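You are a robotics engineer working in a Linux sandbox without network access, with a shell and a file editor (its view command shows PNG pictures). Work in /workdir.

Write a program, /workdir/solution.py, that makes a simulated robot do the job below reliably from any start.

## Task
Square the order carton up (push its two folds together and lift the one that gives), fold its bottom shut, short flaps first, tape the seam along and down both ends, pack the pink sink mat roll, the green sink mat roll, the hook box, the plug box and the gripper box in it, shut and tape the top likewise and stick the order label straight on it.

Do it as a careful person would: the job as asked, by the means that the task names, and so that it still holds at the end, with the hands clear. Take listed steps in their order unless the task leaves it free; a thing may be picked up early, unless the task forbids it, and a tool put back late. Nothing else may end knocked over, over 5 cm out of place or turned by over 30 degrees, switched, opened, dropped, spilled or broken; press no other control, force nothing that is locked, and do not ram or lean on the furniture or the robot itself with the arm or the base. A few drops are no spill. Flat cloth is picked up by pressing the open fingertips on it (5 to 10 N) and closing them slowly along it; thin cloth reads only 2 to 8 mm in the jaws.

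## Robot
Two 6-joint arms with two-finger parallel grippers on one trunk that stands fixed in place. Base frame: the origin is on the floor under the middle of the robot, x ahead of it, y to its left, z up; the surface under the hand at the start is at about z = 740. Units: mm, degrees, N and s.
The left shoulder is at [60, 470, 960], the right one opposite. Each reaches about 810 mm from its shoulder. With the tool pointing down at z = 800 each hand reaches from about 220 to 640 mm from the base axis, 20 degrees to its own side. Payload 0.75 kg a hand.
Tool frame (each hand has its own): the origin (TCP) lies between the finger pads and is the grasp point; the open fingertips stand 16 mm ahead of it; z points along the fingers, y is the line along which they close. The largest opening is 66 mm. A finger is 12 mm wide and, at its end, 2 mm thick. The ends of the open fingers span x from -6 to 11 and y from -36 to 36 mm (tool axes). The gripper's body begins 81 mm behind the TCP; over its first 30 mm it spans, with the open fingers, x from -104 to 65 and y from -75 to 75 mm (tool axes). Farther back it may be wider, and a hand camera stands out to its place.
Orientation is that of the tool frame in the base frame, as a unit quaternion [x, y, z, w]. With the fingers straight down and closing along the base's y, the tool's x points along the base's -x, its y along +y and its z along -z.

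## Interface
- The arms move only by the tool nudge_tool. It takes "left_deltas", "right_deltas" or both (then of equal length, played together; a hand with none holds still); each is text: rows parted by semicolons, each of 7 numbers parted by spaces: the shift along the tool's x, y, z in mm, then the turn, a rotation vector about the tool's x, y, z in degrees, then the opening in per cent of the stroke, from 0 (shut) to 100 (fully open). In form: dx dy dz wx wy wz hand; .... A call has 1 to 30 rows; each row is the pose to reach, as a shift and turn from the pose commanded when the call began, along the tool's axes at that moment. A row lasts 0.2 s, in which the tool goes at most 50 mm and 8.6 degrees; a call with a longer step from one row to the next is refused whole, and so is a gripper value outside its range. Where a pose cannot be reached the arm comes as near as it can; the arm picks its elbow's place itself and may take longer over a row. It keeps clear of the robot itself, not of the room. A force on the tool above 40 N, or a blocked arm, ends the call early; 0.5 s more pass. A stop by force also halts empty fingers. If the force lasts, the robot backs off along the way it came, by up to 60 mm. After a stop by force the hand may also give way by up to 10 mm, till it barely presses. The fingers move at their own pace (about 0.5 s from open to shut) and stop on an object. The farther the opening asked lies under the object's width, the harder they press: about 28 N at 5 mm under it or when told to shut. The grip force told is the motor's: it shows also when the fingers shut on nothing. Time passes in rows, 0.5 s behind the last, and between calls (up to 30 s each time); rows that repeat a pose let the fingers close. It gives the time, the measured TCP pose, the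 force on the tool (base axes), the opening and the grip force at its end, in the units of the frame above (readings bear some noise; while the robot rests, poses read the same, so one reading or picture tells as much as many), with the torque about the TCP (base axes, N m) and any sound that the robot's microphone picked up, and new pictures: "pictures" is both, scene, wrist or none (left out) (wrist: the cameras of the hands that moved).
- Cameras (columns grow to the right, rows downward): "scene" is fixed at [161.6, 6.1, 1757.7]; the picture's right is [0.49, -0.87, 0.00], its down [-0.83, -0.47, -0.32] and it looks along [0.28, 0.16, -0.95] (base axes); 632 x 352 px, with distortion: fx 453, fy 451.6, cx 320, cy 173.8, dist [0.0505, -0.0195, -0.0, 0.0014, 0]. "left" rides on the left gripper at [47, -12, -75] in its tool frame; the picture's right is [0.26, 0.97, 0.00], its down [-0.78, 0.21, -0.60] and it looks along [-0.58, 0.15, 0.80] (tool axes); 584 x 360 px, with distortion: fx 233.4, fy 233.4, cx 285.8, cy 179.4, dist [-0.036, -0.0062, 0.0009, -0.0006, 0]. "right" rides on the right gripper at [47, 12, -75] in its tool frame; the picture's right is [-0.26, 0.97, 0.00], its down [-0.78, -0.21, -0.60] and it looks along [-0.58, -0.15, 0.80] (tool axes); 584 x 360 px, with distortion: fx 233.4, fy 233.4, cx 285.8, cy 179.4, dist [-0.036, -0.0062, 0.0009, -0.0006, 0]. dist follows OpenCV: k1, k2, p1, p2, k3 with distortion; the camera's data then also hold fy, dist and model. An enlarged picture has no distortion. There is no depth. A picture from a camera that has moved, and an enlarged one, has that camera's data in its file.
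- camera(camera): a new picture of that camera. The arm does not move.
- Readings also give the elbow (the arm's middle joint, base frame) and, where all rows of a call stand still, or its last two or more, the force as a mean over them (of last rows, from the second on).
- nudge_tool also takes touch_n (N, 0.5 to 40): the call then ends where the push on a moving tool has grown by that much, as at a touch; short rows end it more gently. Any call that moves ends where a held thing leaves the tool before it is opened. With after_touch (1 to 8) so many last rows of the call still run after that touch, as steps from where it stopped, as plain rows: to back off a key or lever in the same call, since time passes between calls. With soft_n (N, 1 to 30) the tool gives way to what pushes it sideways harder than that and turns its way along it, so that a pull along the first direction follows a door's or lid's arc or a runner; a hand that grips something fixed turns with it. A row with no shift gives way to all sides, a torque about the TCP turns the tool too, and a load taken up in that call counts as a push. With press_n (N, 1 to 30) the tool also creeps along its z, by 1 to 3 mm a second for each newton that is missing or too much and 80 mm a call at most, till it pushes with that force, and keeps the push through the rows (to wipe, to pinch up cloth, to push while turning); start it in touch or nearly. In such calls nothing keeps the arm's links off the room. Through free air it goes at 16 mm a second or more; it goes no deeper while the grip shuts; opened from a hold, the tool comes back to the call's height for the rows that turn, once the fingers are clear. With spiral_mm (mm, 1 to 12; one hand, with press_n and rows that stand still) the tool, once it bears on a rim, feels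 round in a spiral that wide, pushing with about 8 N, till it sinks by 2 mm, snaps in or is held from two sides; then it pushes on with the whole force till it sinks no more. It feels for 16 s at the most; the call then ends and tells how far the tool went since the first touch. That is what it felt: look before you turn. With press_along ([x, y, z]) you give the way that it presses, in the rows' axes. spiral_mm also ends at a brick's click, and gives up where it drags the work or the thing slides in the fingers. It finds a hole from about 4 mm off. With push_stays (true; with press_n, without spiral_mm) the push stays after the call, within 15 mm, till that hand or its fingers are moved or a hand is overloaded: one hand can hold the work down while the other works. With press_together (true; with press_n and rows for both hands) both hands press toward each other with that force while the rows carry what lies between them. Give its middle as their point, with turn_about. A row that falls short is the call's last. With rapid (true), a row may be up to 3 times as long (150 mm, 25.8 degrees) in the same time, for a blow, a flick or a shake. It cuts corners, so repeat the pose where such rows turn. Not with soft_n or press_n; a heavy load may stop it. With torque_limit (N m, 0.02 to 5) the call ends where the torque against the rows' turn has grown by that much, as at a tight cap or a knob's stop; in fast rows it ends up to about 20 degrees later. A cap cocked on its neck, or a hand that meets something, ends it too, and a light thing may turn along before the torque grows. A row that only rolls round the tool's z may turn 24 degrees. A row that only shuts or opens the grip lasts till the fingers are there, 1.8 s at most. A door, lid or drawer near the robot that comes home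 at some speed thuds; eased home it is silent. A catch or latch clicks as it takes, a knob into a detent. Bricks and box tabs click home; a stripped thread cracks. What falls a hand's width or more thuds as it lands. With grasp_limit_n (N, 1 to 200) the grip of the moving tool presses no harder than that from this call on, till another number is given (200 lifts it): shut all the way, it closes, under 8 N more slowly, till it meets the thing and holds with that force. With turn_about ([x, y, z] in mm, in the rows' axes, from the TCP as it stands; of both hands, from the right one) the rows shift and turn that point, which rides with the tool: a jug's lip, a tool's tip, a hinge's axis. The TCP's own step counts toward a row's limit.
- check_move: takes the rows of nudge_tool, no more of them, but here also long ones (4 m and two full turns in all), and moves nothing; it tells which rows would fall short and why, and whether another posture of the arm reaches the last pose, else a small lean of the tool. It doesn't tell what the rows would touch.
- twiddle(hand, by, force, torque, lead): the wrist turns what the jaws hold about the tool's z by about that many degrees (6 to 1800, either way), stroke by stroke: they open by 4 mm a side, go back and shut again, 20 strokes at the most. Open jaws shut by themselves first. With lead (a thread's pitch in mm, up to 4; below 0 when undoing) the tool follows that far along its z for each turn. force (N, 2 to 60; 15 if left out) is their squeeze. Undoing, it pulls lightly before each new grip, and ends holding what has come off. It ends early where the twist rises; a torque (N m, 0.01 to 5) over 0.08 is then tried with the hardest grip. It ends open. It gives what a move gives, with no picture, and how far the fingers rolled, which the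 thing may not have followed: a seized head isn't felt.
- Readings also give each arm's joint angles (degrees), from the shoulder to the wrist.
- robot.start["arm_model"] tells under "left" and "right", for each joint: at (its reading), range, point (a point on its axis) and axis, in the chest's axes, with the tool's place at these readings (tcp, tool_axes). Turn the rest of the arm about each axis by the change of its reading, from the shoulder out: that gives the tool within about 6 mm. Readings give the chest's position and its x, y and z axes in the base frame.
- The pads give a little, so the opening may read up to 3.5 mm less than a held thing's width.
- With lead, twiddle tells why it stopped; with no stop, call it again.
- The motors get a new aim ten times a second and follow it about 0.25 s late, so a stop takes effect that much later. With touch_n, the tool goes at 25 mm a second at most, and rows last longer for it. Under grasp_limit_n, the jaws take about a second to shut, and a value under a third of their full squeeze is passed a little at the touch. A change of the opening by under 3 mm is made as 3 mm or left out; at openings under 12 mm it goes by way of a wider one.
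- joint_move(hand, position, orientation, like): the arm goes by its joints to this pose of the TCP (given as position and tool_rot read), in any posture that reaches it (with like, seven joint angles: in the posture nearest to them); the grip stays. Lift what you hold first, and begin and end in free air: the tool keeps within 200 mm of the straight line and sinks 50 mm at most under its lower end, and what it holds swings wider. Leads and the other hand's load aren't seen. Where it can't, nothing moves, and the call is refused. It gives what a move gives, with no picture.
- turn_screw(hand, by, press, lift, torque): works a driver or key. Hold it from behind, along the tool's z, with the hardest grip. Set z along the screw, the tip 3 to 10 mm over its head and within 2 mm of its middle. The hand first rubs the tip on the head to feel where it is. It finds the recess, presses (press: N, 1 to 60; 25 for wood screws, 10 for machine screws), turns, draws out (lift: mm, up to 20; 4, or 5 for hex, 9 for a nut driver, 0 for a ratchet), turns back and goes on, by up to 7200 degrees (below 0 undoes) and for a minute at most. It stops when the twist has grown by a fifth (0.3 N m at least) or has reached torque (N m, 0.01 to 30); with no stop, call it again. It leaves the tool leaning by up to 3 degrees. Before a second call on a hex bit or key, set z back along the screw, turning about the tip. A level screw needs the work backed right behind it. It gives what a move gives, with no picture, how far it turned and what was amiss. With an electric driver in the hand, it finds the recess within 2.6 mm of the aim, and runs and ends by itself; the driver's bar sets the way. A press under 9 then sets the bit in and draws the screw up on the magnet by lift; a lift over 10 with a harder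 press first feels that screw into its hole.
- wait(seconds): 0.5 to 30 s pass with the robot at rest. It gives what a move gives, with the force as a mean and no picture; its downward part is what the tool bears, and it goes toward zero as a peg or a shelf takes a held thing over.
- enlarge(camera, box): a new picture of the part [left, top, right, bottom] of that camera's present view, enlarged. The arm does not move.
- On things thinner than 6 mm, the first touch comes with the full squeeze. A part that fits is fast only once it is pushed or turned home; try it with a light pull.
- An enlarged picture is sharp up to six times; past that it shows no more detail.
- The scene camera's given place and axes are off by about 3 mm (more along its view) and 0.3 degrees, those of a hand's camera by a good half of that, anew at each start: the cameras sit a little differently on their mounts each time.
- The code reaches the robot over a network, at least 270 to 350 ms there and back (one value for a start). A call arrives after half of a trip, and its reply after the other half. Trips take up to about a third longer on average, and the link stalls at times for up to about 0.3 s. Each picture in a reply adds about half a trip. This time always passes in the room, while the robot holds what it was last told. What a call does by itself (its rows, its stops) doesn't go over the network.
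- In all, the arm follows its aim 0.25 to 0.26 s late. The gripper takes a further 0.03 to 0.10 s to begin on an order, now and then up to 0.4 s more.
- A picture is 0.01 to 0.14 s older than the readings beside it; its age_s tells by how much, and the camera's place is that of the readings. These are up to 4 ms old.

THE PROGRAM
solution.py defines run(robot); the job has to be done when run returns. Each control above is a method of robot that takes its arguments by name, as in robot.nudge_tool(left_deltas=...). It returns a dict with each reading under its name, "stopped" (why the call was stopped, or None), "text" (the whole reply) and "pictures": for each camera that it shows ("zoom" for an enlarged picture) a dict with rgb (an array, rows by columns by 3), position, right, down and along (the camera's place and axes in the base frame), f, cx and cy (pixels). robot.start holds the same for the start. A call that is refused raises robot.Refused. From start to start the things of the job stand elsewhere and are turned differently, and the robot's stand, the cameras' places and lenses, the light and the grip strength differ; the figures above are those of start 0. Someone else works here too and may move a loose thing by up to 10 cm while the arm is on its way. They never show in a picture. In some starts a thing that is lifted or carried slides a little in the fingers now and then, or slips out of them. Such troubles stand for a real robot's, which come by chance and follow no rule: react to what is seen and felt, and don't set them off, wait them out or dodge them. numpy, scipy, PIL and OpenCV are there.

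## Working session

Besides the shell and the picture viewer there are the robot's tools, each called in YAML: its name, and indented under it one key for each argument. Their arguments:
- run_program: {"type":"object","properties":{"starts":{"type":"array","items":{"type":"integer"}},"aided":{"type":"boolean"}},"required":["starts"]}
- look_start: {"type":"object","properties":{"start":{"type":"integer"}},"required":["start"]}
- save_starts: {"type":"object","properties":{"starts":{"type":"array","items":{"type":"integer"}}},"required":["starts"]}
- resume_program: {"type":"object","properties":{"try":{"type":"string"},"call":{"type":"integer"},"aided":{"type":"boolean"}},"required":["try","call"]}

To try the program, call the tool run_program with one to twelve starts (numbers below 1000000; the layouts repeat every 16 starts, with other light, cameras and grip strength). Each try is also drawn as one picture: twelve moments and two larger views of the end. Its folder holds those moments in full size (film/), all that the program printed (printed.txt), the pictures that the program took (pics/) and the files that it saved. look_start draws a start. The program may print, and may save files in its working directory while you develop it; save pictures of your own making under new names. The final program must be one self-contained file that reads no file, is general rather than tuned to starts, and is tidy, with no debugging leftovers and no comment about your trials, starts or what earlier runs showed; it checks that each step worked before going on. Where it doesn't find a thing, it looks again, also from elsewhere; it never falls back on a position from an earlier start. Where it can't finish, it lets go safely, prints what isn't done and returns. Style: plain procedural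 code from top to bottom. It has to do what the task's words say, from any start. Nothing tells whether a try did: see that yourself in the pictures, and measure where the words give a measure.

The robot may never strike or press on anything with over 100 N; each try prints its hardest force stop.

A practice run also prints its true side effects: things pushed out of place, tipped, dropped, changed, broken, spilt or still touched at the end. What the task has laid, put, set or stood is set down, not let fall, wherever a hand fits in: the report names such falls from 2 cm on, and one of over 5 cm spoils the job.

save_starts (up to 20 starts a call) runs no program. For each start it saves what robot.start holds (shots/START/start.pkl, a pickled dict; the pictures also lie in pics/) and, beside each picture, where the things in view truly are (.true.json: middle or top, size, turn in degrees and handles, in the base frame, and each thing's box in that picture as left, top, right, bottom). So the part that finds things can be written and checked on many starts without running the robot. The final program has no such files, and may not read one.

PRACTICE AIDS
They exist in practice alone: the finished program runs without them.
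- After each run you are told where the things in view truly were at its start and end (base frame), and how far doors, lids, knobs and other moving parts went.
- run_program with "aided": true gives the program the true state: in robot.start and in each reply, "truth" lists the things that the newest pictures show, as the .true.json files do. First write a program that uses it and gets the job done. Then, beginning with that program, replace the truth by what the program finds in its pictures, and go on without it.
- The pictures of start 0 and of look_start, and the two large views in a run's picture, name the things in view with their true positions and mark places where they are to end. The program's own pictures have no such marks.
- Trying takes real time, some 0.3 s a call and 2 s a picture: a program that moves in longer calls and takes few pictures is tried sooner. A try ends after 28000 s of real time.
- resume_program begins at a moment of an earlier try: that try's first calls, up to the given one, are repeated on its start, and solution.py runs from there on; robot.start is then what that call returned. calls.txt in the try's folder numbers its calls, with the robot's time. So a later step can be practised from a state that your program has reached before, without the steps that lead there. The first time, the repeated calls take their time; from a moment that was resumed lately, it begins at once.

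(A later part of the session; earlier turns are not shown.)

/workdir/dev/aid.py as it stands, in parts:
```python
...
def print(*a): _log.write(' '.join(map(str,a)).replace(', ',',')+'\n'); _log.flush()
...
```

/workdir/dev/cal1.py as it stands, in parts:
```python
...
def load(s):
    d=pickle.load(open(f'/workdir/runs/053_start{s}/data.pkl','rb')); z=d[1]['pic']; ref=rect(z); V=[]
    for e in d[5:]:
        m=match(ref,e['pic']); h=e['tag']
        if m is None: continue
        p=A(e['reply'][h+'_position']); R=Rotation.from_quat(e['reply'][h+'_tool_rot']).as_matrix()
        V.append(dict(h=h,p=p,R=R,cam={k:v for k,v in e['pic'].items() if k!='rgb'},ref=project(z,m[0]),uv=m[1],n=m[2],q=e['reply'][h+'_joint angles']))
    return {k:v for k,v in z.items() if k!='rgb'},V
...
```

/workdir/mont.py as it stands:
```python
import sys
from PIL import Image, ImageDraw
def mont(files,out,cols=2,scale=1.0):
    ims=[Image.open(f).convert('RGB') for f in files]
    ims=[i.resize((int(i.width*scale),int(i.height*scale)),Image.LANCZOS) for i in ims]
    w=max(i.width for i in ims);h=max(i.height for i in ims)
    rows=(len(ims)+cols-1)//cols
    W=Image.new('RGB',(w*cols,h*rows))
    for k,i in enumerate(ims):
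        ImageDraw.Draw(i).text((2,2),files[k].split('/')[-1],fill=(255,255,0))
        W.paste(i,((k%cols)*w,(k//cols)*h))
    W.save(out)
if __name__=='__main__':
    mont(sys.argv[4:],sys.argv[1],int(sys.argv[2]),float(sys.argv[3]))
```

```bash
cd /workdir; cat dev/pack.py dev/label.py; cat runs/076_start5/log.txt | cut -c1-220
```

```text
# ---------------------------------------------------------------- turning over and packing

PACKING_SPOT = A(378, 5, 0)

# For each article: the hand, where it is to lie in the carton, where it is held along its length, and the tilt towards the robot.
GOODS = {
    'pink sink mat roll': ('left', (0, -26), 0, 10),
    'green sink mat roll': ('left', (0, 26), -15, 10),
    'hook box': ('right', (68, 0), -22, 25),
    'plug box': ('right', (-5, 0), 0, 10),
    'gripper box': ('right', (-71, 0), 18, -7),
}
HAND_CORNERS = A([[0, 80, -73], [0, -80, -73], [-110, 0, -90], [72, 0, -73]])


def turn_over():
    """Clamp the carton between the fingertips of both hands and roll it onto its taped bottom, in two quarter turns."""
    def clamp(centre, angle, tilt=0, off=0):
        M = turn(Z, yaw * max(0, 1 - angle / 90)) @ turn(Y, -angle)
        return {h: tip(centre + SIDE[h] * (WIDTH / 2 + BOARD + 1 + off) * M[:, 1],
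                       M @ turn(X, SIDE[h] * tilt) @ frame(-SIDE[h] * Y, Z), 100) for h in HANDS}

    def carry(*clamps, **how):
        move(**{h: [c[h] for c in clamps] for h in HANDS}, **how)

    def press(newtons):
        for h in HANDS:
            bear(h, SIDE[h] * newtons * Y, 16 * Z)

    def quarter(start, angle, end, tilt):
        carry(clamp(start, angle, off=9), step=20, fix=2)
        for newtons in (4, 10):
            press(newtons)
            carry(clamp(start, angle), step=4, hold=1, give=0)
        T('clamp', round(norm(pose('left')[0] - pose('right')[0])), pic=True)
        carry(clamp(A(*start[:2], TABLE + 235), angle), step=12, give=0)
        T('lifted', round(norm(pose('left')[0] - pose('right')[0])), pic=True)
        require(norm(pose('left')[0] - pose('right')[0]) > WIDTH + 28, 'the carton slipped from between the hands')
        carry(*[clamp(A(*end[:2], TABLE + 235), angle + a) for a in range(10, 91, 10)], deg=5, give=0)
        T('rolled', round(norm(pose('left')[0] - pose('right')[0])), pic=True)
        carry(clamp(end + 25 * Z, angle + 90, tilt / 2), step=12, give=6, free=Y)
        T('above', pic=True)
        carry(clamp(end - 3 * Z, angle + 90, tilt), step=4, hold=1, give=0)
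        T('down', pic=True)
        press(0)
        carry(clamp(end, angle + 90, tilt, 12), step=4, give=0)

    C, e, _ = look([90] * 4)
    yaw, start = S['carton'][2], C + 20 * e - 28 * Z
    middle, end = A(*start[:2], TABLE + 144), PACKING_SPOT + A(-20, 0, TABLE + 87)
    move(step=45, **{h: swing(h, w) for h, w in clamp(start + 110 * Z, 0, 10, 40).items()})
    quarter(start, 0, middle, 0)
    quarter(middle + 53 * X, 90, end, -16)
    carry(clamp(end + 40 * Z, 180, -25, 35), clamp(end + 150 * Z, 180, -25, 50), step=20)
    park(*HANDS)
    S['upright'], S['carton'] = True, A(*PACKING_SPOT[:2], 0, 90)
    look([0] * 4)


def height(name):
    _, size, middle = THINGS[name]
    return middle + size[2] / 2


def holding(name, centre, axes, *opening):
    """The hand's pose for an article with this middle and these axes."""
    _, _, along, tilt = GOODS[name]
    high = 7 if 'roll' in name else height(name) / 2 - 3
    return (centre + axes @ A(along, 0, high), axes @ turn(Y, -tilt) @ DOWN, *opening)


def best_grasp(name, place, rise=0):
    """The way to take an article that keeps the hand off the carton's flaps; `rise` lifts it along its approach."""
    hand, size = GOODS[name][0], THINGS[name][1]
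    side, options = SIDE[hand], []
    for more in (0, 90, 180, 270) if size[0] == size[1] else (0, 180):
        for lean in (0, 10, 20, 30):
            axes = turn(X, -side * lean) @ turn(Z, place[2] + more)
            p, R = holding(name, A(*place[:2], TABLE + height(name) / 2), axes)
            corners = p + HAND_CORNERS @ R.T
            crowding = max(0, 125 - (side * (corners[:, 1] - S['carton'][1])).min()) + max(0, corners[:, 0].max() - 690)
            cost = 2 * crowding + lean / 2 + strain(hand, p, R) + strain(hand, p + 120 * Z, R)
            options.append((cost, p + rise * axes[:, 2], R))
    return (*min(options, key=lambda option: option[0])[1:], min(100, (size[1] + 22) / 0.66))


def pick(name):
    hand = GOODS[name][0]
    place = hover(name, hand, lambda place, rise: best_grasp(name, place, rise))
    go(hand, best_grasp(name, place), step=10, fix=1)
    grip(hand, 0, grasp_limit_n=12)
    wait(1)
    T('gripped', name, pic=True, hands=hand)
    return go(hand, (*best_grasp(name, place, 60)[:2], 0), step=15, hold=1, give=0) and width(hand) > 20


def stow(name):
    """Set the held article down in the carton."""
    def inside(y, z, lean):
        return holding(name, A(*C[:2], TABLE + z) + x * e + y * t, turn(e, lean) @ turn(Z, S['carton'][2]))

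    hand, (x, y), _, _ = GOODS[name]
    C, e, t = place()
    floor, lean = 2 * BOARD + height(name) / 2, y / 2
    way = [inside(15 * SIDE[hand], 230, -15 * SIDE[hand]), inside(0.2 * y, 130, 0.2 * lean), inside(0.7 * y, floor + 35, 0.8 * lean)]
    held = (go(hand, up(at(hand), TABLE + 255 - at(hand)[0][2])) and go(hand, *swing(hand, way[0]), fix=1)
            and go(hand, *way[1:], step=15, fix=1) and go(hand, inside(y, floor + 6, lean), inside(y, floor - 2, lean), step=6, hold=1, give=0))
    T('stowed', name, held, pic=True, hands=hand)
    grip(hand, min(100, (THINGS[name][1][1] + 9) / 0.66))
    if held and 'roll' in name:
        # Open the fingers beside the roll, to roll it to the wall and leave a lane for the boxes.
        low = tip(A(*C[:2], TABLE + 20), frame(0.18 * e - Z, -e), 0)
        go(hand, back(at(hand), 38), step=12, give=0)
        go(hand, up(low, 42), hold=2, fix=1)
        go(hand, low, *[(*low[:2], opening) for opening in range(10, 101, 10)], step=10, give=0)
        T('parted', pic=True, hands='left')
        go(hand, up(at(hand, 60), 5), way[1], way[0], step=15, give=0)
    elif held:
        go(hand, back(at(hand), 30), *way[::-1], step=15, give=0)


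def packed(name):
    """Whether enough of the article's colour shows inside the carton."""
    tint, size, _ = THINGS[name]
    C, e, t = look((0, 0, -18, -18))
    cam, step = view('scene', C, 200), 3
    x, y = np.meshgrid(np.arange(-115, 116, step), np.arange(-80, 81, step))
    level = A(*C[:2], TABLE + height(name)) + x[..., None] * e + y[..., None] * t
    share = sample(tint(cam['rgb']).astype(np.float32), project(cam, level)).sum() * step ** 2 / size[:2].prod()
    T('note', 'packed', name, round(share, 2))
    return share > 0.3


def pack():
    flare(PACKING_SPOT)
    for name, (hand, *_) in GOODS.items():
        for _ in range(4):
            if pick(name):
                stow(name)
            grip(hand, max(S['opening'][hand], 50), grasp_limit_n=200)
            park(hand)
            if packed(name):
                break
        else:
            raise Trouble(f'the {name} could not be packed')
        ck(name[:4])
        T('note', [(k, i0(v['centre'])) for v in S['robot'].truth for k in [v['name'][:4]] if k in ('sink','hook','plug','grip') and abs(v['centre'][1]) < 150])


# ---------------------------------------------------------------- the label

LABEL = THINGS['label'][1]
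BITE = 11  # how far the fingertips reach over its edge


def at_label(edge, yaw, pitch, skew, *opening):
    """The left hand's pose for a label whose near edge is here and which points down by `pitch`."""
    axes = turn(Z, yaw) @ turn(Y, pitch)
    return tip(edge + BITE * axes[:, 0], axes @ turn(Z, skew) @ frame(X, Y), *opening)


def drooping(edge, yaw, pitch):
    """The label as it hangs from the fingers."""
    out = []
    for droop in (0, 10, 16, 18):
        axes = turn(Z, yaw) @ turn(Y, pitch + droop)
        out.append(solid(edge + LABEL[0] / 8 * axes[:, 0], axes, LABEL[0] / 4 + 0.5, *LABEL[1:]))
        edge = edge + LABEL[0] / 4 * axes[:, 0]
    return out


def take_label():
    """Pinch the end that overhangs the feeder and draw the label off; gives how askew it is held."""
    def before(place, out, high, *opening):
        yaw = wrap(place[2], 180)
        edge = A(*place[:2], TABLE + height('label') + high) - (LABEL[0] / 2 + out) * turn(Z, yaw) @ X
        return at_label(edge, yaw, 20, max(0, 2 - yaw), *opening)

    place = hover('label', 'left', lambda place, rise: before(place, 35, rise - 25, 40), 'scene')
    go('left', before(place, 30, 3, 40), fix=1)
    go('left', before(place, 0, 3, 40), step=8, fix=1)
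    grip('left', 0)
    T('label', LB(), pic=True, hands='left')
    go('left', before(place, 10, 10), before(place, 30, 25), before(place, 100, 70), before(place, 160, 170), step=8, give=0)
    return max(0, 2 - wrap(place[2], 180))


def stick_label():
    """Lay the label on the left long flap, far end first, and press it down all over."""
    def held(ahead, high, pitch, *opening):
        return at_label(edge + ahead * e + high * Z + off * A(1, 1, 0), yaw + off[2], pitch, skew, *opening)

    def finger(x, y, high):
        return tip(edge + x * e + y * t + high * Z, turn(e, 35) @ turn(Z, yaw) @ DOWN, 0)

    def hanging():
        """How far the label hangs off its place; None if it is not in the fingers."""
        cams, goal = [view('scene', edge + 50 * e + 50 * Z, 100)], np.r_[(edge + 10 * e)[:2], yaw]
        seen, ((found, shown),) = fit(lambda x: (drooping(A(*x[:2], edge[2] + 65), x[2], 10), cams), goal, (10, 10, 8), WHITE,
                                      spans=(35, 20, 10, 5, 3), spacing=6)
        T('note', 'hanging', f1(seen - goal), found, shown, LB())
        return seen - goal if found > 0.4 * shown else None

    C, e, t = look([90] * 4)
    edge, yaw, off = C + 6 * Z + 42 * t - LABEL[0] / 2 * e, S['carton'][2], np.zeros(3)
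    for _ in range(3):
        skew = take_label()
        go('left', held(10, 120, 10), held(10, 65, 10), step=20, fix=1)
        error = hanging()
        if error is not None:
            break
        go('left', held(10, 120, 10, 100))
        park('left')
    for _ in range(4):
        require(error is not None, 'the label did not stay in the fingers')
        if norm(error) < 2:
            break
        off -= error
        go('left', held(10, 65, 10), hold=1, fix=1)
        error = hanging()
    go('left', held(10, 45, 10), held(5, 30, 15), held(1, 16, 20), step=5, give=0)
    T('laid', LB(), pic=True, hands='left')
    go('right', *swing('right', finger(95, 0, 80)), fix=1)
    go('right', finger(95, 0, 15), fix=1)
    bear('right', 6 * Z, 16 * Z)
    go('right', finger(95, 0, 0), step=5, give=0)
    go('left', held(1, 16, 20, 15), hold=2, give=0)
    go('left', held(-25, 18, 20), step=4, give=0)
    T('let go', LB(), pic=True)
    go('left', held(-40, 90, 20), step=15, give=0)
    park('left')
    for x in (100, 71, 43, 14):
        for y in (-24, 0, 24):
            bear('right')
            go('right', up(at('right'), 14), finger(x, y, 14), step=15, give=0)
            bear('right', 6 * Z, 16 * Z)
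            go('right', finger(x, y, 0), step=7, give=0)
        T('dab', x, LB(), hands='right')
    bear('right')
    go('right', up(at('right'), 40), step=10, give=0)
    park('right')
    C, e, t = look([90] * 4)
    cams, goal = [view('scene', C + 42 * t, 100)], np.r_[(C + 42 * t)[:2], S['carton'][2]]
    seen, ((found, shown),) = fit(lambda x: ([solid(A(*x[:2], edge[2]), turn(Z, x[2]), *LABEL)], cams), goal, (10, 10, 8), WHITE, spacing=6)
    T('note', 'stuck', f1(seen - goal), found, shown, LB())
    require(found > 0.7 * shown and (abs(seen - goal) < (15, 8, 4)).all(), 'the label is not stuck straight on the carton')
calib [409.6,31.3,5.5,-1.1,0.6,-3.1,0.0,0.1,0.6,-0.4,0.2,-0.2,4.0,1.6,0.6,1.8,0.1,-0.5,-0.0,-0.0,0.0,0.1,-0.4,0.4,2.3,-3.0,3.7,-0.3,-0.3,0.3,-0.2,-0.1,0.0] [95,88,100,98,98,97,76,90,86,100,100,100,71,95]
lay out [445.0,43.8,0.0] [277,-190]
  look lying [410,31,5,2] -> [409.6,31.4,5.4,2.0] [] [[147,153]] ||  in[356,105,828],-85
MISS right [  1.  -9. -14.  -1.   1.  -1.] [-5. -5.  1.] time_s: 112.7
left_position: [400.7,147.6,889.6]
left_tool_rot: [-0.028,0.991,-0.127,0.003]
left_force: [-4.5,3.1,-0.1]
left_wrist_torque: [0.04,0.03,-0.09]
left_gripper_width: 0.0
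left_finge
slide t=118 |l p[441,169,765] m[-4,-3,-1] u[4,3,0] F[-7,3,8] w0 |r p[445,-83,770] m[0,1,4] u[0,-1,0] F[-9,-8,15] w0 ||  sh=2 in[393,118,829],-89
slide t=119 |l p[443,169,765] m[-2,-2,-1] u[5,5,0] F[-2,-1,9] w0 |r p[445,-83,770] m[0,1,4] u[0,-2,0] F[-2,-1,16] w0 ||  sh=2 in[394,119,828],-90
  look lying [445,44,0,2] -> [441.2,41.4,0.8,2.0] [] [[117,117]] ||  in[395,119,828],-90
floor [2.1,5.3] t=142 |l p[435,266,756] m[-3,0,0] u[0,0,0] F[0,-1,3] w65 |r p[443,-185,757] m[-2,0,3] u[0,0,0] F[-8,-4,11] w65 ||  sh=2 in[395,119,828],-90
touch 410.1 4.4 t=147 |l p[437,261,758] m[-1,2,0] u[0,0,0] F[-6,11,3] w66 |r p[443,-175,762] m[-1,2,1] u[0,0,0] F[-5,-11,3] w66 ||  sh=2 in[395,121,829],-90
touch 410.1 4.2 t=148 |l p[438,260,758] m[0,2,0] u[0,0,0] F[-6,21,4] w66 |r p[445,-176,761] m[1,2,1] u[0,0,0] F[0,-16,4] w66 ||  sh=2 in[396,121,829],-90
lift 9 -0.1 t=150 |l p[440,258,757] m[2,-1,0] u[0,0,0] F[-3,19,2] w66 |r p[443,-177,776] m[-1,-1,-5] u[0,0,0] F[0,-17,-3] w66 || sh=6 in[396,120,829],-90
lift 10 -0.1 t=151 |l p[440,258,757] m[1,-1,0] u[0,0,0] F[1,21,3] w66 |r p[443,-177,777] m[-1,-2,-7] u[0,0,0] F[0,-22,-2] w66 || sh=7 in[396,119,829],-90
lift 22 5.9 t=153 |l p[439,259,758] m[1,-1,0] u[0,0,0] F[4,18,-3] w66 |r p[449,-166,819] m[4,-1,1] u[0,0,0] F[0,-22,2] w66 || sh=22 in[397,119,829],-90
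open 32 397 395 t=157 |l p[445,240,758] m[6,6,0] u[-6,-6,0] F[-6,21,0] w66 |r p[443,-172,845] m[-2,6,3] u[2,-6,-3] F[4,-12,6] w66 || sh=32 in[403,100,829],-89
open 44 382 381 t=159 |l p[438,210,760] m[-1,-3,2] u[-5,-3,-3] F[-3,17,2] w66 |r p[446,-180,874] m[2,-1,4] u[0,-5,-7] F[-2,-14,6] w66 || sh=45 in[396,68,831],-90
open 56 366 363 t=161 |l p[441,188,762] m[2,1,2] u[-7,-3,-4] F[-4,16,2] w66 |r p[444,-179,895] m[0,0,2] u[0,-5,-9] F[-1,-10,7] w66 || sh=56 in[396,44,832],-90
open 68 336 342 t=164 |l p[438,153,769] m[-2,-5,2] u[-5,1,-7] F[-4,13,1] w66 |r p[444,-176,917] m[0,2,6] u[0,-4,-9] F[-1,-7,11] w66 || sh=73 in[394,4,836],-90
open 80 304 317 t=166 |l p[438,129,774] m[-2,-2,1] u[-3,3,-8] F[-4,15,2] w66 |r p[443,-163,927] m[-1,8,5] u[1,-6,-8] F[-2,-7,16] w65 || sh=88 in[394,-23,840],-90
alone t=173 |l p[440,222,818] m[1,8,-4] u[0,0,0] F[4,-1,-3] w66 |r p[435,-72,905] m[-8,6,-7] u[0,0,0] F[0,3,7] w66 || sh=123 in[385,-42,828],-89
bend 120 t=177 |l p[435,306,900] m[-2,2,2] u[0,0,0] F[4,0,-2] w66 |r p[432,-56,889] m[-11,2,-12] u[5,-1,6] F[-4,-6,2] w66 || sh=131 in[385,-42,828],-89
bend 128 t=178 |l p[435,306,900] m[-2,2,2] u[0,0,0] F[5,0,-1] w66 |r p[436,-38,881] m[-6,1,-6] u[6,-1,6] F[-6,-7,1] w66 || sh=135 in[387,-35,828],-88
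bend 135 t=180 |l p[435,306,900] m[-2,2,3] u[0,0,0] F[4,-1,-2] w66 |r p[441,-24,882] m[-1,0,9] u[6,-1,-3] F[-6,-9,12] w66 || sh=135 in[392,-20,828],-88
eased t=188 |l p[435,306,900] m[-2,3,3] u[0,0,0] F[3,-1,-2] w66 |r p[449,-201,910] m[4,-4,-7] u[0,0,0] F[6,4,-1] w66 || sh=88 in[394,-25,828],-87
  look lying [442,-8,1,90] -> [441.2,-19.1,3.2,88.0] [] [[126,146]] ||  in[394,-25,828],-87
flap t=216 |l p[247,455,1115] m[-3,5,-5] u[0,0,0] F[1,0,0] w66 |r p[336,-63,911] m[6,-5,-4] u[0,0,0] F[-1,-1,2] w0 || BB=6 sh=94 in[435,-15,828],-85
Stopped,as the bottom flap was missed. Not done: stand it up; shut and tape the bottom; turn it over; pack the goods; shut and tape the top; stick the label on.
```

```bash
cd /workdir; cut -c1-200 runs/076_start0/log.txt | awk 'NR<4 || /look|note|recog|gun|roll|down|hold|Stopp|>>|STOP|MISS|REACH/' | tail -75; python3 - <<'P'
import pickle,numpy as np
c,p,t=pickle.load(open('runs/076_start0/gun.pkl','rb'))
print(t.get('red tape gun'))
P
```

```text
calib [433.6,37.1,0.1,-4.3,0.7,-4.5,0.0,0.4,0.2,-0.5,0.1,-0.2,2.1,2.5,-2.7,0.6,1.3,0.7,-0.1,-0.0,-0.0,1.1,-0.2,0.0,-2.9,2.0,-2.2,1.3,2.9,-1.2,-0.1,-0.1,-0.0] [100,96,97,95,99,100,98,85,97,100,100,100,
lay out [445.0,37.4,0.0] [282,-207]
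  look lying [434,37,0,2] -> [433.7,37.2,0.1,2.0] [] [[111,111]] ||  in[395,120,828],-90
  look lying [434,-8,0,90] -> [431.9,-19.1,2.4,87.1] [] [[103,132]] ||  in[394,-19,828],-88
  look standing [398,-10,0,87,0,0,0,0] -> [399.4,-8.4,-0.3,86.1] [-1,1,2,-1] [[209,218]] ||  in[411,-10,921],180
  look standing [398,-10,0,90,0,0,-50,-50] -> [395.2,-7.7,0.6,88.2] [-1,0,-52,-55] [[220,226]] || BB=-57 FB=-55 in[404,-9,921],-179
  look standing [395,-8,1,88,66,66,-50,-50] -> [402.2,-16.6,-0.8,89.4] [61,66,-53,-56] [[89,91]] || BB=-56 FB=-55 LB=68 RB=63 sh=89 in[410,-18,921],179
hold t=299 |l p[262,-10,921] m[-1,-3,0] u[0,0,0] F[0,2,1] w66 |r p[483,-40,932] m[4,3,4] u[-4,-3,-4] F[0,-1,4] w0 || BB=-56 LB=112 RB=63 sh=88 in[409,-18,921],179
  look standing [402,-17,-1,89,100,100,-50,-50] -> [401.6,-18.2,-1.9,89.8] [102,92,-51,-55] [[112,117]] || BB=-56 FB=-55 LB=94 RB=102 sh=90 in[408,-20,921],178
down t=352 |l p[410,-24,957] m[1,-6,14] u[-5,5,-25] F[-4,5,10] w65 |r p[259,-199,1032] m[-2,0,-4] u[0,0,0] F[-1,5,-1] w17 || BB=74 FB=79 LB=89 RB=89 sh=90 in[407,-17,921],173
down t=353 |l p[410,-18,945] m[2,0,2] u[-6,5,-27] F[2,-8,16] w65 |r p[259,-200,1032] m[-2,-1,-4] u[0,0,0] F[0,5,-2] w17 || BB=89 FB=90 LB=90 RB=90 sh=90 in[408,-14,921],173
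down t=354 |l p[410,-17,944] m[2,1,1] u[-8,4,-28] F[-1,2,15] w65 |r p[259,-200,1032] m[-1,-1,-4] u[0,0,0] F[0,5,-1] w17 || BB=90 BT=-3 FB=90 LB=90 RB=90 sh=90 in[408,-12,921],173
  look standing [402,-18,-2,90,90,90,90,90] -> [400.5,-10.7,-7.2,90.1] [90,90,90,90] [[48,49]] || BB=90 BT=-3 FB=90 LB=90 RB=90 sh=90 in[408,-12,921],173
recognise tape gun scene [498.7,-387.6,363.5] 68.0 82.0
recognise tape gun right [494.4,-391.0,362.4] 45.0 61.0
note hover 120 [[468,-403,769]]
recognise tape gun right [495.3,-391.2,362.1] 43.0 53.0
note hover 45 [[468,-403,769]]
gun t=378 |l p[410,-17,944] m[2,1,1] u[-8,4,-28] F[2,-1,16] w65 |r p[417,-421,766] m[3,0,1] u[0,0,0] F[2,0,3] w22 || BB=90 FB=90 LB=90 RB=90 sh=90 in[408,-12,921],173
gun up t=391 |l p[410,-17,944] m[2,1,1] u[-8,4,-28] F[1,-1,15] w65 |r p[569,-301,1090] m[-4,-5,2] u[0,0,0] F[1,-1,-8] w22 || BB=90 FB=90 LB=90 RB=90 sh=90 in[408,-12,921],173
MISS right [  3.  -0. -16.  -0.   1.   0.] [-7. -4. -6.] time_s: 394.9
note seat [-10.0,0.0,0.2,5.2] [[61,120],[57,95]] handle[36.6,7.9,-6.9] centre[-56.6,24.1,1.1]
roll 142 -52 0 [2,-2,-9] [-1,2,9] tz-0.41/0.11 q4=98 t=402 |r p[571,-31,1066] m[3,-1,-10] u[0,0,0] F[10,4,-5] w22 || BB=90 FB=90 LB=90 RB=90 sh=90 in[408,-12,921],173
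roll 136 -52 2.0 [-3,-4,-2] [-2,6,11] tz-0.11/-0.55 q4=97 t=403 |r p[564,-31,1073] m[3,-4,-12] u[0,0,0] F[13,4,-6] w22 || BB=90 FB=90 LB=90 RB=90 sh=90 in[408,-12,921],173
roll 136 -52 4 [-18,8,6] [-8,-1,5] tz-0.13/-0.68 q4=97 t=404 |r p[555,-20,1081] m[-5,3,-6] u[0,0,0] F[4,-1,-7] w23 || BB=90 FB=90 LB=90 RB=90 sh=90 in[408,-12,921],173
   >> heard: rip
roll 136 -52 4 [-24,3,-1] [-8,-3,6] tz-0.02/-0.68 q4=99 t=406 |r p[547,-24,1073] m[-6,6,-8] u[0,0,0] F[13,5,-4] w23 || BB=90 FB=90 LB=90 RB=90 sh=90 in[408,-12,921],173
roll 136 -42 4 [-25,1,-4] [-9,-4,10] tz-0.16/-0.60 q4=98 t=407 |r p[548,-25,1080] m[-6,7,-12] u[0,0,0] F[5,1,-8] w23 || BB=90 FB=90 LB=90 RB=90 sh=90 in[408,-12,921],173
   >> heard: rip
roll 136 -30 4 [-25,-1,0] [-8,-3,10] tz-0.16/-0.66 q4=95 t=408 |r p[547,-26,1097] m[-6,7,-11] u[0,0,0] F[4,0,-8] w23 || BB=90 FB=90 LB=90 RB=90 sh=90 in[408,-12,921],173
roll 136 -18 4 [-25,0,1] [-8,-3,9] tz-0.16/-0.64 q4=93 t=409 |r p[548,-26,1109] m[-6,7,-11] u[0,0,0] F[5,1,-7] w23 || BB=90 FB=90 LB=90 RB=90 sh=90 in[408,-12,921],173
roll 136 -7 4 [-25,-1,-1] [-8,-2,10] tz-0.14/-0.68 q4=92 t=411 |r p[547,-26,1118] m[-7,6,-12] u[0,0,0] F[5,0,-8] w23 || BB=90 FB=90 LB=90 RB=90 sh=90 in[408,-12,921],173
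roll 140 2 0 [2,-3,0] [-1,3,0] tz-0.33/0.21 q4=91 t=412 |r p[556,-31,1132] m[0,-4,1] u[0,0,0] F[-8,-5,-6] w22 || BB=90 FB=90 LB=90 RB=90 sh=90 in[408,-12,921],173
roll 138 16 0 [0,-1,0] [-1,4,0] tz-0.22/0.16 q4=88 t=413 |r p[552,-27,1145] m[0,-4,0] u[0,0,0] F[-8,-5,-6] w22 || BB=90 FB=90 LB=90 RB=90 sh=90 in[408,-12,921],173
roll 128 22 0 [0,0,-5] [-1,4,5] tz-0.39/0.10 q4=87 t=414 |r p[544,-22,1146] m[1,-2,-5] u[0,0,0] F[-1,-2,-7] w22 || BB=90 FB=90 LB=90 RB=90 sh=90 in[408,-12,921],173
roll 112 20 0 [2,1,-4] [-3,3,9] tz-0.42/0.12 q4=88 t=416 |r p[531,-20,1145] m[4,-2,-9] u[0,0,0] F[10,6,-2] w22 || BB=90 FB=90 LB=90 RB=90 sh=90 in[408,-12,921],173
roll 110 14 7 [-1,-2,-1] [-2,5,-1] tz-0.17/0.15 q4=87 t=417 |r p[541,-23,1140] m[0,-2,-10] u[0,0,0] F[-7,-4,-1] w22 || BB=90 FB=90 LB=90 RB=90 sh=90 in[408,-12,921],173
roll 94 14 7 [8,0,-1] [-10,6,-1] tz-0.22/0.19 q4=91 t=419 |r p[532,-26,1140] m[7,-9,0] u[0,0,0] F[8,3,6] w22 || BB=90 FB=90 LB=90 RB=90 sh=90 in[408,-12,921],173
roll 76 14 7 [-1,3,-1] [-9,3,-1] tz-0.17/0.17 q4=94 t=421 |r p[504,-20,1140] m[5,-7,1] u[0,0,0] F[8,3,5] w22 || BB=90 FB=90 LB=90 RB=90 sh=90 in[408,-12,921],173
hold t=428 |l p[420,61,939] m[0,-1,-2] u[0,0,0] F[3,-2,10] w0 |r p[501,-18,1140] m[2,-4,0] u[0,0,0] F[5,1,4] w22 || BB=47 FB=90 LB=90 RB=90 sh=90 in[406,-10,921],171
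roll 40 14 6 [-1,-2,-2] [-8,5,-2] tz-0.15/0.19 q4=97 t=430 |r p[470,-18,1140] m[5,-6,0] u[0,0,0] F[6,3,4] w22 || BB=47 FB=90 LB=90 RB=90 sh=90 in[406,-11,921],171
   >> heard: snap
roll 0 14 6 [-1,0,-2] [-7,5,-2] tz-0.11/0.06 q4=103 t=432 |r p[413,-10,1141] m[5,-7,0] u[0,0,0] F[5,2,5] w22 || BB=47 FB=90 LB=90 RB=90 sh=90 in[405,-11,921],171
roll -40 14 6 [-2,2,-2] [-5,3,-2] tz0.01/-0.19 q4=114 t=434 |r p[340,0,1141] m[4,-6,0] u[0,0,0] F[5,3,5] w22 || BB=47 FB=90 LB=90 RB=90 sh=90 in[405,-11,921],171
roll -80 14 6 [-2,-1,-5] [-3,3,-5] tz0.21/-0.49 q4=139 t=437 |r p[251,11,1126] m[5,-5,-3] u[0,0,0] F[4,3,5] w22 || BB=47 FB=90 LB=90 RB=90 sh=90 in[405,-11,921],171
roll -105 14 6 [0,1,-9] [-3,3,-8] tz0.26/-0.37 q4=165 t=439 |r p[186,20,1101] m[0,-4,-5] u[0,0,0] F[1,-1,3] w22 || BB=47 FB=90 LB=90 RB=90 sh=90 in[405,-11,921],171
roll -116 14 6 [-1,12,-5] [-4,-10,-5] tz0.06/0.02 q4=165 t=441 |r p[137,26,1071] m[-22,0,-21] u[0,0,0] F[1,0,1] w22 || BB=47 FB=90 LB=90 RB=90 sh=90 in[405,-11,921],171
Stopped,as the tape did not stick on the seam. Not done: shut and tape the bottom; turn it over; pack the goods; shut and tape the top; stick the label on.
{'name': 'red tape gun', 'centre': [570.0, -27.0, 1107.0], 'size': [307.0, 125.0, 58.0], 'yaw': 12.0, 'tilt': 95, 'foot_top_z': [940.0, 1273.0], 'handles': [[528.0, -30.0, 1192.0]]}
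```

```bash
cd /workdir; cat dev/off.py; cat dry.sh; sed -n 1,107p dev/dry.py; ls runs | tail -20
```

```text
import pickle,sys,os,glob,json,time
os.chdir('/tmp')
for f in ('core','see','carton'): exec(compile(open(f'/workdir/dev/{f}.py').read(),f,'exec'))
np.set_printoptions(precision=2,suppress=True,linewidth=200)
S['shoulder']={h:A(60,470*SIDE[h],960) for h in HANDS}
S['errors']={'scene':np.zeros(6),'left':np.zeros(12),'right':np.zeros(12)}
def fake(**p):
    r=S.setdefault('reply',{})
    for h,v in p.items(): r.update({h+'_position':v[0],h+'_tool_rot':Rotation.from_matrix(v[1]).as_quat(),h+'_gripper_width':66})
def draw(cam,solids,sc=1,col=(0,255,0),im=None):
    if im is None: im=cv2.resize(cam['rgb'],None,fx=sc,fy=sc,interpolation=cv2.INTER_CUBIC)
    for u in outline(cam,solids,edge_points(solids,8))[1]: cv2.circle(im,tuple(int(v) for v in ((u+.5)*sc-.5)*16),12,col,-1,cv2.LINE_AA,4)
    return im
def show(ims,cols=3,name='m'):
    H=max(i.shape[0] for i in ims); W=max(i.shape[1] for i in ims); out=np.zeros((H*-(-len(ims)//cols),W*cols,3),np.uint8)
    for k,i in enumerate(ims): out[k//cols*H:k//cols*H+i.shape[0],k%cols*W:k%cols*W+i.shape[1]]=i
    cv2.imwrite(f'/workdir/pics/{name}.png',out[...,::-1])
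#!/bin/bash
# ./dry.sh files... <<< code
cd /tmp; python3 -c "
import sys
for f in open('/workdir/dev/parts').read().split()+['aid']+sys.argv[1:]+['dry']: exec(compile(open('/workdir/dev/'+f+'.py').read().replace(\"print('REACH'\",\"(0\"),f,'exec'))
exec(sys.stdin.read())" "$@"
"""dry run: exec this after core+aid+steps; fake robot that follows exactly and reports clearances"""
import itertools,sys,builtins
from scipy.spatial import cKDTree
print=builtins.print
def boxpts(lo,hi,step=10):
    g=[np.linspace(l,h,max(2,int(np.ceil((h-l)/step))+1)) for l,h in zip(lo,hi)]
    P=np.array(list(itertools.product(*g))); on=((P==lo)|(P==hi)).any(1); return P[on]
_pc={}
def parts(h,g):
    if (h,g) in _pc: return _pc[h,g]
    s=SIDE[h]; w=33*g/100; out={}; F=[]
    for z in np.arange(16,-74,-6.):
        t=min(1,(16-z)/66); x0,x1=-6-24*t,11+19*t; th=2+30*t
        for x in np.linspace(x0,x1,5):
            for y in (0,th/2,th): F.append((x,w+y,z))
    F=np.array(F); out['f']=np.vstack([F,F*[1,-1,1]])
    out['rail']=boxpts((-25,-76,-105),(25,76,-73))
    out['d405']=np.vstack([boxpts((-104,-22,-140),(-60,22,-90)),boxpts((-60,-15,-135),(-25,15,-105))])
    out['cam']=boxpts((25,-12*s-12,-100),(68,-12*s+12,-72))
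    out['body']=boxpts((-35,-35,-235),(35,35,-105),14)
    _pc[h,g]=out; return out
_fa=boxpts((-22,-25,-300),(22,25,0),16)
HELD={}
def cloud(h,p,R,g=0):
    out={k:v@R.T+p for k,v in {**parts(h,g),**HELD.get(h,{})}.items()}
    q,ax,pt=arm(h,p,R); out['arm']=_fa@frame(ax[3],Z+.01*X).T+pt[3]
    return out
def boxdist(P,c,M,half):
    d=np.abs((P-c)@M)-half; return (np.linalg.norm(np.maximum(d,0),axis=1)+np.minimum(d.max(1),0)).min()
def panels(C,ang,M=np.eye(3)):
    out={}
    for k,n,dist,half,dz,a in (('near',X,122,81,0,ang[0]),('far',-X,122,81,0,ang[1]),('left',-Y,86.5,121,4,ang[2]),('right',Y,86.5,121,4,ang[3])):
        n=M@n; H=C-n*dist+dz*Z; t=np.cross(Z,n)
        if a is not None:
            d=sin(a)*n+cos(a)*Z
            out[k+'F']=(H+43*d,np.column_stack([d,t,np.cross(d,t)]),A(43,half,2))
        out[k+'W']=(H-50*Z,np.column_stack([Z,t,n]),A(50,half+4,2))
    return out
ROOM={'table':(A(600,0,690),np.eye(3),A(335,600,50)),'plat':(A(0,0,700),np.eye(3),A(185,600,133)),'leaf':(A(734,-20,872),turn(Y,36),A(3,210,165))}
DRY={'C':A(400,0,923),'ang':[0,0,-50,-50],'lim':12}
def gaps(poses,moved=HANDS,fingers=False):
    cl={h:cloud(h,*v) for h,v in poses.items()}; res={}
    B={**ROOM,**(panels(DRY['C'],DRY['ang']) if DRY['ang'] else {}),**DRY.get('more',{})}
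    for h in moved:
        if h not in cl: continue
        for k,P in cl[h].items():
            for b,bx in B.items():
                if k=='f' and not fingers and b not in ROOM: continue
                res[f'{h[0]}.{k}-{b}']=boxdist(P,*bx)
    if len(cl)==2:
        for k,P in cl['left'].items():
            Tr=cKDTree(P)
            for j,Q in cl['right'].items(): res[f'l.{k}-r.{j}']=Tr.query(Q,distance_upper_bound=60)[0].min()-8
    return res
def limits(h,p,R):
    q=arm(h,p,R)[0]; return f"{h[0]}:{reach(h,p,R):.0f}{np.round(q[3:]).astype(int).tolist()}".replace(' ','')
def check(tag,fingers=False,**poses):
    r=gaps(poses,fingers=fingers)
    print(tag,*[limits(h,*v[:2]) for h,v in poses.items()],*[f'{n}={d:.0f}' for n,d in sorted(r.items(),key=lambda x:x[1])[:5] if d<DRY['lim']+10])
def _reply():
    r={'stopped':None,'time_s':0,'text':''}
    for h in HANDS:
        p,R=S['told'][h]; r.update({h+'_position':p,h+'_tool_rot':Rotation.from_matrix(R).as_quat(),h+'_force':np.zeros(3),h+'_gripper_width':.66*S['opening'][h]})
    S['reply']=r
def lead(*a): return np.zeros(6)
def send(rows,options):
    sh={h:0 for h in rows}; worst={}; top={h:0 for h in rows}; qs={h:[] for h in rows}
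    for k in range(len(next(iter(rows.values())))):
        for h in rows:
            S['told'][h],S['opening'][h]=rows[h][k][:2],rows[h][k][2]; top[h]=max(top[h],reach(h,*S['told'][h])); qs[h].append(arm(h,*S['told'][h])[0][3:]); sh[h]=max(sh[h],arm(h,*S['told'][h])[0][1])
        for n,d in gaps({h:(*S['told'][h],S['opening'][h]) for h in HANDS},rows).items(): worst[n]=min(worst.get(n,99),d)
    f=sys._getframe(1)
    while f.f_code.co_name in('move','go','grip'): f=f.f_back
    print(f'{f.f_code.co_name}:{f.f_lineno}',*[f"{h[0]}:{top[h]:.0f}{np.round(np.abs(qs[h]).max(0)).astype(int).tolist()}".replace(' ','')+('!!' if top[h]>592 or np.abs(qs[h]).max()>165 else '')+(f' SH{sh[h]:.0f}' if sh[h]>64 else '') for h in rows],*[f'{n}={d:.0f}' for n,d in sorted(worst.items(),key=lambda x:x[1])[:4] if d<DRY['lim']])
    _reply()
def dry(left,right,**k):
    DRY.update(k); S['shoulder']={h:A(60,470*SIDE[h],960) for h in HANDS}
    S['aim']={'left':left[:2],'right':right[:2]}; S['told']=dict(S['aim']); S['opening']={'left':left[2],'right':right[2]}
    for key in ('heading','trim','push'): S[key]={h:np.zeros(6) for h in HANDS}
    S['loads']={h:{} for h in HANDS}; _reply()
def T(*a,**k): pass
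def ck(*a): pass
def snap(*a,**k): pass
def wait(*a): pass
def hcam(*a): pass
def hzoom(*a): pass
def box(zh=None): return DRY['C'].copy(),X,Y
def flaps(*a): DRY['ang']=list(a)
S['shoulder']={h:A(60,470*SIDE[h],960) for h in HANDS}; S['errors']={'scene':np.zeros(6),'left':np.zeros(12),'right':np.zeros(12)}

def GL(*a,**k): pass
def gunparts():
    th=np.radians(np.arange(0,360,15)); P=[]
    for w in (-25,0,25):
        P+=[(-105+54*np.cos(a),60+54*np.sin(a),w) for a in th]
    roll=A(P); handle=boxpts((-290,22,-20),(-170,44,20)); plate=A([(u,v,-29) for u in range(-180,0,10) for v in (np.interp(u,[-180,-60,0],[15,-3,-6]),np.interp(u,[-180,-105,-12,0],[45,70,24,5]))])
    f=lambda P:(P-A(-188,33,-4))*[-1,1,-1]
    return dict(roll=f(roll),handle=f(handle),plate=f(plate))
def measure(model,guess,*a,**k): S['carton']=A(guess); return A(guess)
def LOOK(*a): pass
STUFF={'rolls':(A(440,350,760),np.eye(3),A(120,65,20)),'boxes':(A(440,-235,757),np.eye(3),A(150,40,18)),'gun':(A(460,-380,770),np.eye(3),A(160,70,30)),'feeder':(A(640,330,777),np.eye(3),A(75,60,38))}
def hover(name,hand,over):
    p=DRY['things'][name]; go(hand,*swing(hand,over(p))); return p
DRY['things']={'tape gun':A(492,-345,0)}
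def TWIST(): return ''
def hover(name,hand,over):
    p=DRY['things'][name]; go(hand,*swing(hand,over(p,120))); go(hand,*swing(hand,over(p,45))); return p
060_start1
061_start1
062_start1
063_start1
064_start1
065_start1
066_start1
067_start1
068_start1
069_start1
070_start1
071_start1
072_start1
073_start1
074_start1
075_start1
076_start0
076_start10
076_start11
076_start5
```

```bash
cd /workdir; ls runs/076_start0/pics/*.png | tail -14; ls runs/076_start0 runs/076_start0/film; tail -5 runs/076_start0/calls.txt | cut -c1-200; grep -c . runs/076_start0/calls.txt
```

```text
runs/076_start0/pics/183_zoom.png
runs/076_start0/pics/191_zoom.png
runs/076_start0/pics/196_zoom.png
runs/076_start0/pics/204_zoom.png
runs/076_start0/pics/206_scene.png
runs/076_start0/pics/207_zoom.png
runs/076_start0/pics/211_right.png
runs/076_start0/pics/214_right.png
runs/076_start0/pics/228_zoom.png
runs/076_start0/pics/229_left.png
runs/076_start0/pics/248_zoom.png
runs/076_start0/pics/260_zoom.png
runs/076_start0/pics/261_left.png
runs/076_start0/pics/262_right.png
runs/076_start0:
calls.txt
ck_1.pkl
ck_2.pkl
ck_3.pkl
ck_c0.pkl
ck_p.pkl
ck_s0.pkl
film
film.png
gun.pkl
log.txt
looks.pkl
pics
printed.txt
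solution.py

runs/076_start0/film:
00_0s.png
01_28s.png
02_54s.png
03_88s.png
04_113s.png
05_135s.png
06_176s.png
07_211s.png
08_264s.png
09_330s.png
10_376s.png
11_442s.png
221 439.0 s nudge_tool
222 440.6 s nudge_tool
223 440.9 s enlarge
224 441.3 s camera
225 441.8 s camera
225
```

```bash
cd /workdir; D=runs/076_start0/pics; python3 mont.py pics/m.png 2 1.0 $D/228_zoom.png $D/229_left.png $D/248_zoom.png $D/262_right.png; for f in 228_zoom 248_zoom 260_zoom; do ls $D/$f*; done; cut -c1-200 runs/072_start1/log.txt | awk '/note|roll|hold|>>/' | head -40
```

```text
runs/076_start0/pics/228_zoom.json
runs/076_start0/pics/228_zoom.png
runs/076_start0/pics/248_zoom.json
runs/076_start0/pics/248_zoom.png
runs/076_start0/pics/260_zoom.json
runs/076_start0/pics/260_zoom.png
hold t=1022 |l p[273,-7,838] m[-2,-4,0] u[0,0,0] F[-2,2,1] w66 |r p[485,-38,849] m[2,5,6] u[-2,-5,-6] F[1,0,6] w0 || BT=-56 LB=90 LT=66 RB=90 RT=104 sh=90 in[404,-13,748],-3
note hover 120 [[458,-366,769]]
note hover 45 [[458,-366,769]]
note seat [-3.0,-1.8,1.5,2.3] [[43,82],[116,144]] handle[43.2,-1.5,-6.5] centre[-50.1,14.5,-1.0]
roll 140 -36 0 [-3,-2,-10] [3,1,10] tz-0.48/0.19 q4=98 t=1129 |r p[561,-21,992] m[-1,1,-10] u[0,0,0] F[11,6,-6] w22 || BT=90 FT=90 LT=90 RT=90 sh=90
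roll 134 -36 2.0 [-2,-2,-3] [-2,4,13] tz-0.16/-0.50 q4=97 t=1130 |r p[560,-21,999] m[1,-1,-13] u[0,0,0] F[8,2,-8] w22 || BT=90 FT=90 LT=90 RT=90 sh=90
   >> heard: rip
roll 134 -36 4 [-16,6,3] [-8,-1,10] tz-0.05/-0.72 q4=98 t=1132 |r p[549,-13,1004] m[-5,5,-11] u[0,0,0] F[9,3,-8] w23 || BT=90 FT=90 LT=90 RT=90 sh=90
roll 134 -36 4 [-24,3,3] [-8,-3,7] tz-0.11/-0.67 q4=99 t=1133 |r p[542,-16,1004] m[-6,6,-8] u[0,0,0] F[14,6,-7] w23 || BT=90 FT=90 LT=90 RT=90 sh=90
roll 134 -26 4 [-25,-1,-3] [-8,-2,10] tz0.04/-0.68 q4=98 t=1134 |r p[541,-18,1008] m[-7,6,-11] u[0,0,0] F[12,5,-8] w23 || BT=90 FT=90 LT=90 RT=90 sh=90
roll 134 -16 4 [-25,0,-1] [-8,-3,10] tz-0.26/-0.51 q4=97 t=1136 |r p[543,-17,1020] m[-5,6,-11] u[0,0,0] F[3,-1,-9] w23 || BT=90 FT=90 LT=90 RT=90 sh=90
   >> heard: rip
roll 134 -6 4 [-25,-1,0] [-8,-1,10] tz-0.23/-0.38 q4=96 t=1137 |r p[542,-18,1031] m[-6,6,-11] u[0,0,0] F[6,2,-7] w23 || BT=90 FT=90 LT=90 RT=90 sh=90
roll 138 2 0 [2,-5,-2] [-2,5,2] tz-0.18/0.06 q4=95 t=1138 |r p[561,-26,1039] m[1,-4,-2] u[0,0,0] F[-9,-5,-4] w22 || BT=90 FT=90 LT=90 RT=90 sh=90
roll 137 16 0 [-3,-1,-11] [2,5,13] tz-0.56/0.11 q4=94 t=1140 |r p[558,-19,1043] m[1,-2,-13] u[0,0,0] F[1,-1,-8] w22 || BT=90 FT=90 LT=90 RT=90 sh=90
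roll 128 22 0 [2,0,2] [0,6,11] tz-0.39/0.09 q4=93 t=1141 |r p[554,-18,1062] m[2,-3,-11] u[0,0,0] F[6,4,-7] w22 || BT=90 FT=90 LT=90 RT=90 sh=90
roll 112 20 0 [-3,2,0] [2,3,10] tz-0.46/0.14 q4=96 t=1143 |r p[534,-14,1058] m[0,-1,-11] u[0,0,0] F[10,6,-6] w22 || BT=90 FT=90 LT=90 RT=90 sh=90
   >> heard: rip
roll 110 14 7 [2,1,2] [0,3,2] tz-0.11/0.20 q4=94 t=1145 |r p[550,-17,1052] m[-1,0,-8] u[0,0,0] F[-8,-4,2] w22 || BT=90 FT=90 LT=90 RT=90 sh=90
roll 94 14 7 [7,-2,2] [-7,5,2] tz-0.19/0.18 q4=97 t=1146 |r p[538,-21,1052] m[5,-5,0] u[0,0,0] F[8,4,5] w22 || BT=90 FT=90 LT=90 RT=90 sh=90
   >> heard: rip
roll 76 14 7 [0,0,2] [-7,5,2] tz-0.13/0.18 q4=101 t=1148 |r p[512,-17,1052] m[5,-5,0] u[0,0,0] F[7,4,5] w22 || BT=90 FT=90 LT=90 RT=90 sh=90
hold t=1157 |l p[423,63,857] m[1,-1,1] u[0,0,0] F[1,4,17] w0 |r p[511,-17,1052] m[3,-4,0] u[0,0,0] F[5,2,3] w22 || BT=90 FT=90 LT=90 RT=90 sh=90
   >> heard: rip
roll 40 14 6 [-4,1,2] [-4,3,2] tz-0.17/0.23 q4=105 t=1159 |r p[474,-14,1052] m[2,-4,0] u[0,0,0] F[6,3,3] w22 || BT=90 FT=90 LT=90 RT=90 sh=90
   >> heard: rip
roll 0 14 6 [0,0,2] [-4,4,2] tz-0.06/0.11 q4=112 t=1161 |r p[421,-11,1054] m[2,-5,0] u[0,0,0] F[6,3,4] w22 || BT=90 FT=90 LT=90 RT=90 sh=90
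   >> heard: rip,rip
roll -40 14 6 [-2,1,1] [-2,3,1] tz0.02/-0.15 q4=122 t=1163 |r p[348,-2,1053] m[3,-3,-1] u[0,0,0] F[5,4,4] w22 || BT=90 FT=90 LT=90 RT=90 sh=90
   >> heard: rip
roll -80 14 6 [-2,0,-2] [-1,2,-2] tz0.28/-0.55 q4=142 t=1166 |r p[259,5,1040] m[2,-3,-3] u[0,0,0] F[3,3,4] w22 || BT=90 FT=90 LT=90 RT=90 sh=90
   >> heard: rip
roll -105 14 6 [-2,-1,-9] [1,2,-8] tz0.36/-0.64 q4=157 t=1168 |r p[200,10,1017] m[3,-3,-5] u[0,0,0] F[1,2,5] w22 || BT=90 FT=90 LT=90 RT=90 sh=90
roll -116 14 6 [-3,1,-21] [4,1,-8] tz0.43/-0.74 q4=165 t=1170 |r p[172,15,994] m[0,-1,-10] u[0,0,0] F[1,0,5] w23 || BT=90 FT=90 LT=90 RT=90 sh=90
roll -130 14 0 [3,7,-2] [0,-6,2] tz-0.09/0.39 q4=166 t=1173 |r p[137,22,989] m[-3,1,-5] u[0,0,0] F[0,3,-6] w22 || BT=90 FT=90 LT=90 RT=90 sh=90
roll -144 8 0 [2,-4,-6] [-1,-1,8] tz-0.13/0.42 q4=165 t=1175 |r p[109,16,964] m[1,0,-9] u[0,0,0] F[1,5,-8] w22 || BT=90 FT=90 LT=90 RT=90 sh=90
roll -144 -4 0 [0,2,1] [-1,-3,7] tz-0.09/0.40 q4=162 t=1177 |r p[98,20,946] m[1,1,-8] u[0,0,0] F[0,-5,-3] w22 || BT=90 FT=90 LT=90 RT=90 sh=90
   >> heard: rip
roll -135 -8 5 [3,7,13] [2,-11,-6] tz0.21/0.31 q4=159 t=1178 |r p[107,20,949] m[0,4,-1] u[0,0,0] F[-8,1,4] w22 || BT=90 FT=90 LT=90 RT=90 sh=90
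roll -135 -16 5 [1,12,16] [0,-14,-14] tz0.65/-0.26 q4=158 t=1180 |r p[102,16,938] m[-8,7,9] u[0,0,0] F[-11,2,8] w22 || BT=90 FT=90 LT=90 RT=90 sh=90
```

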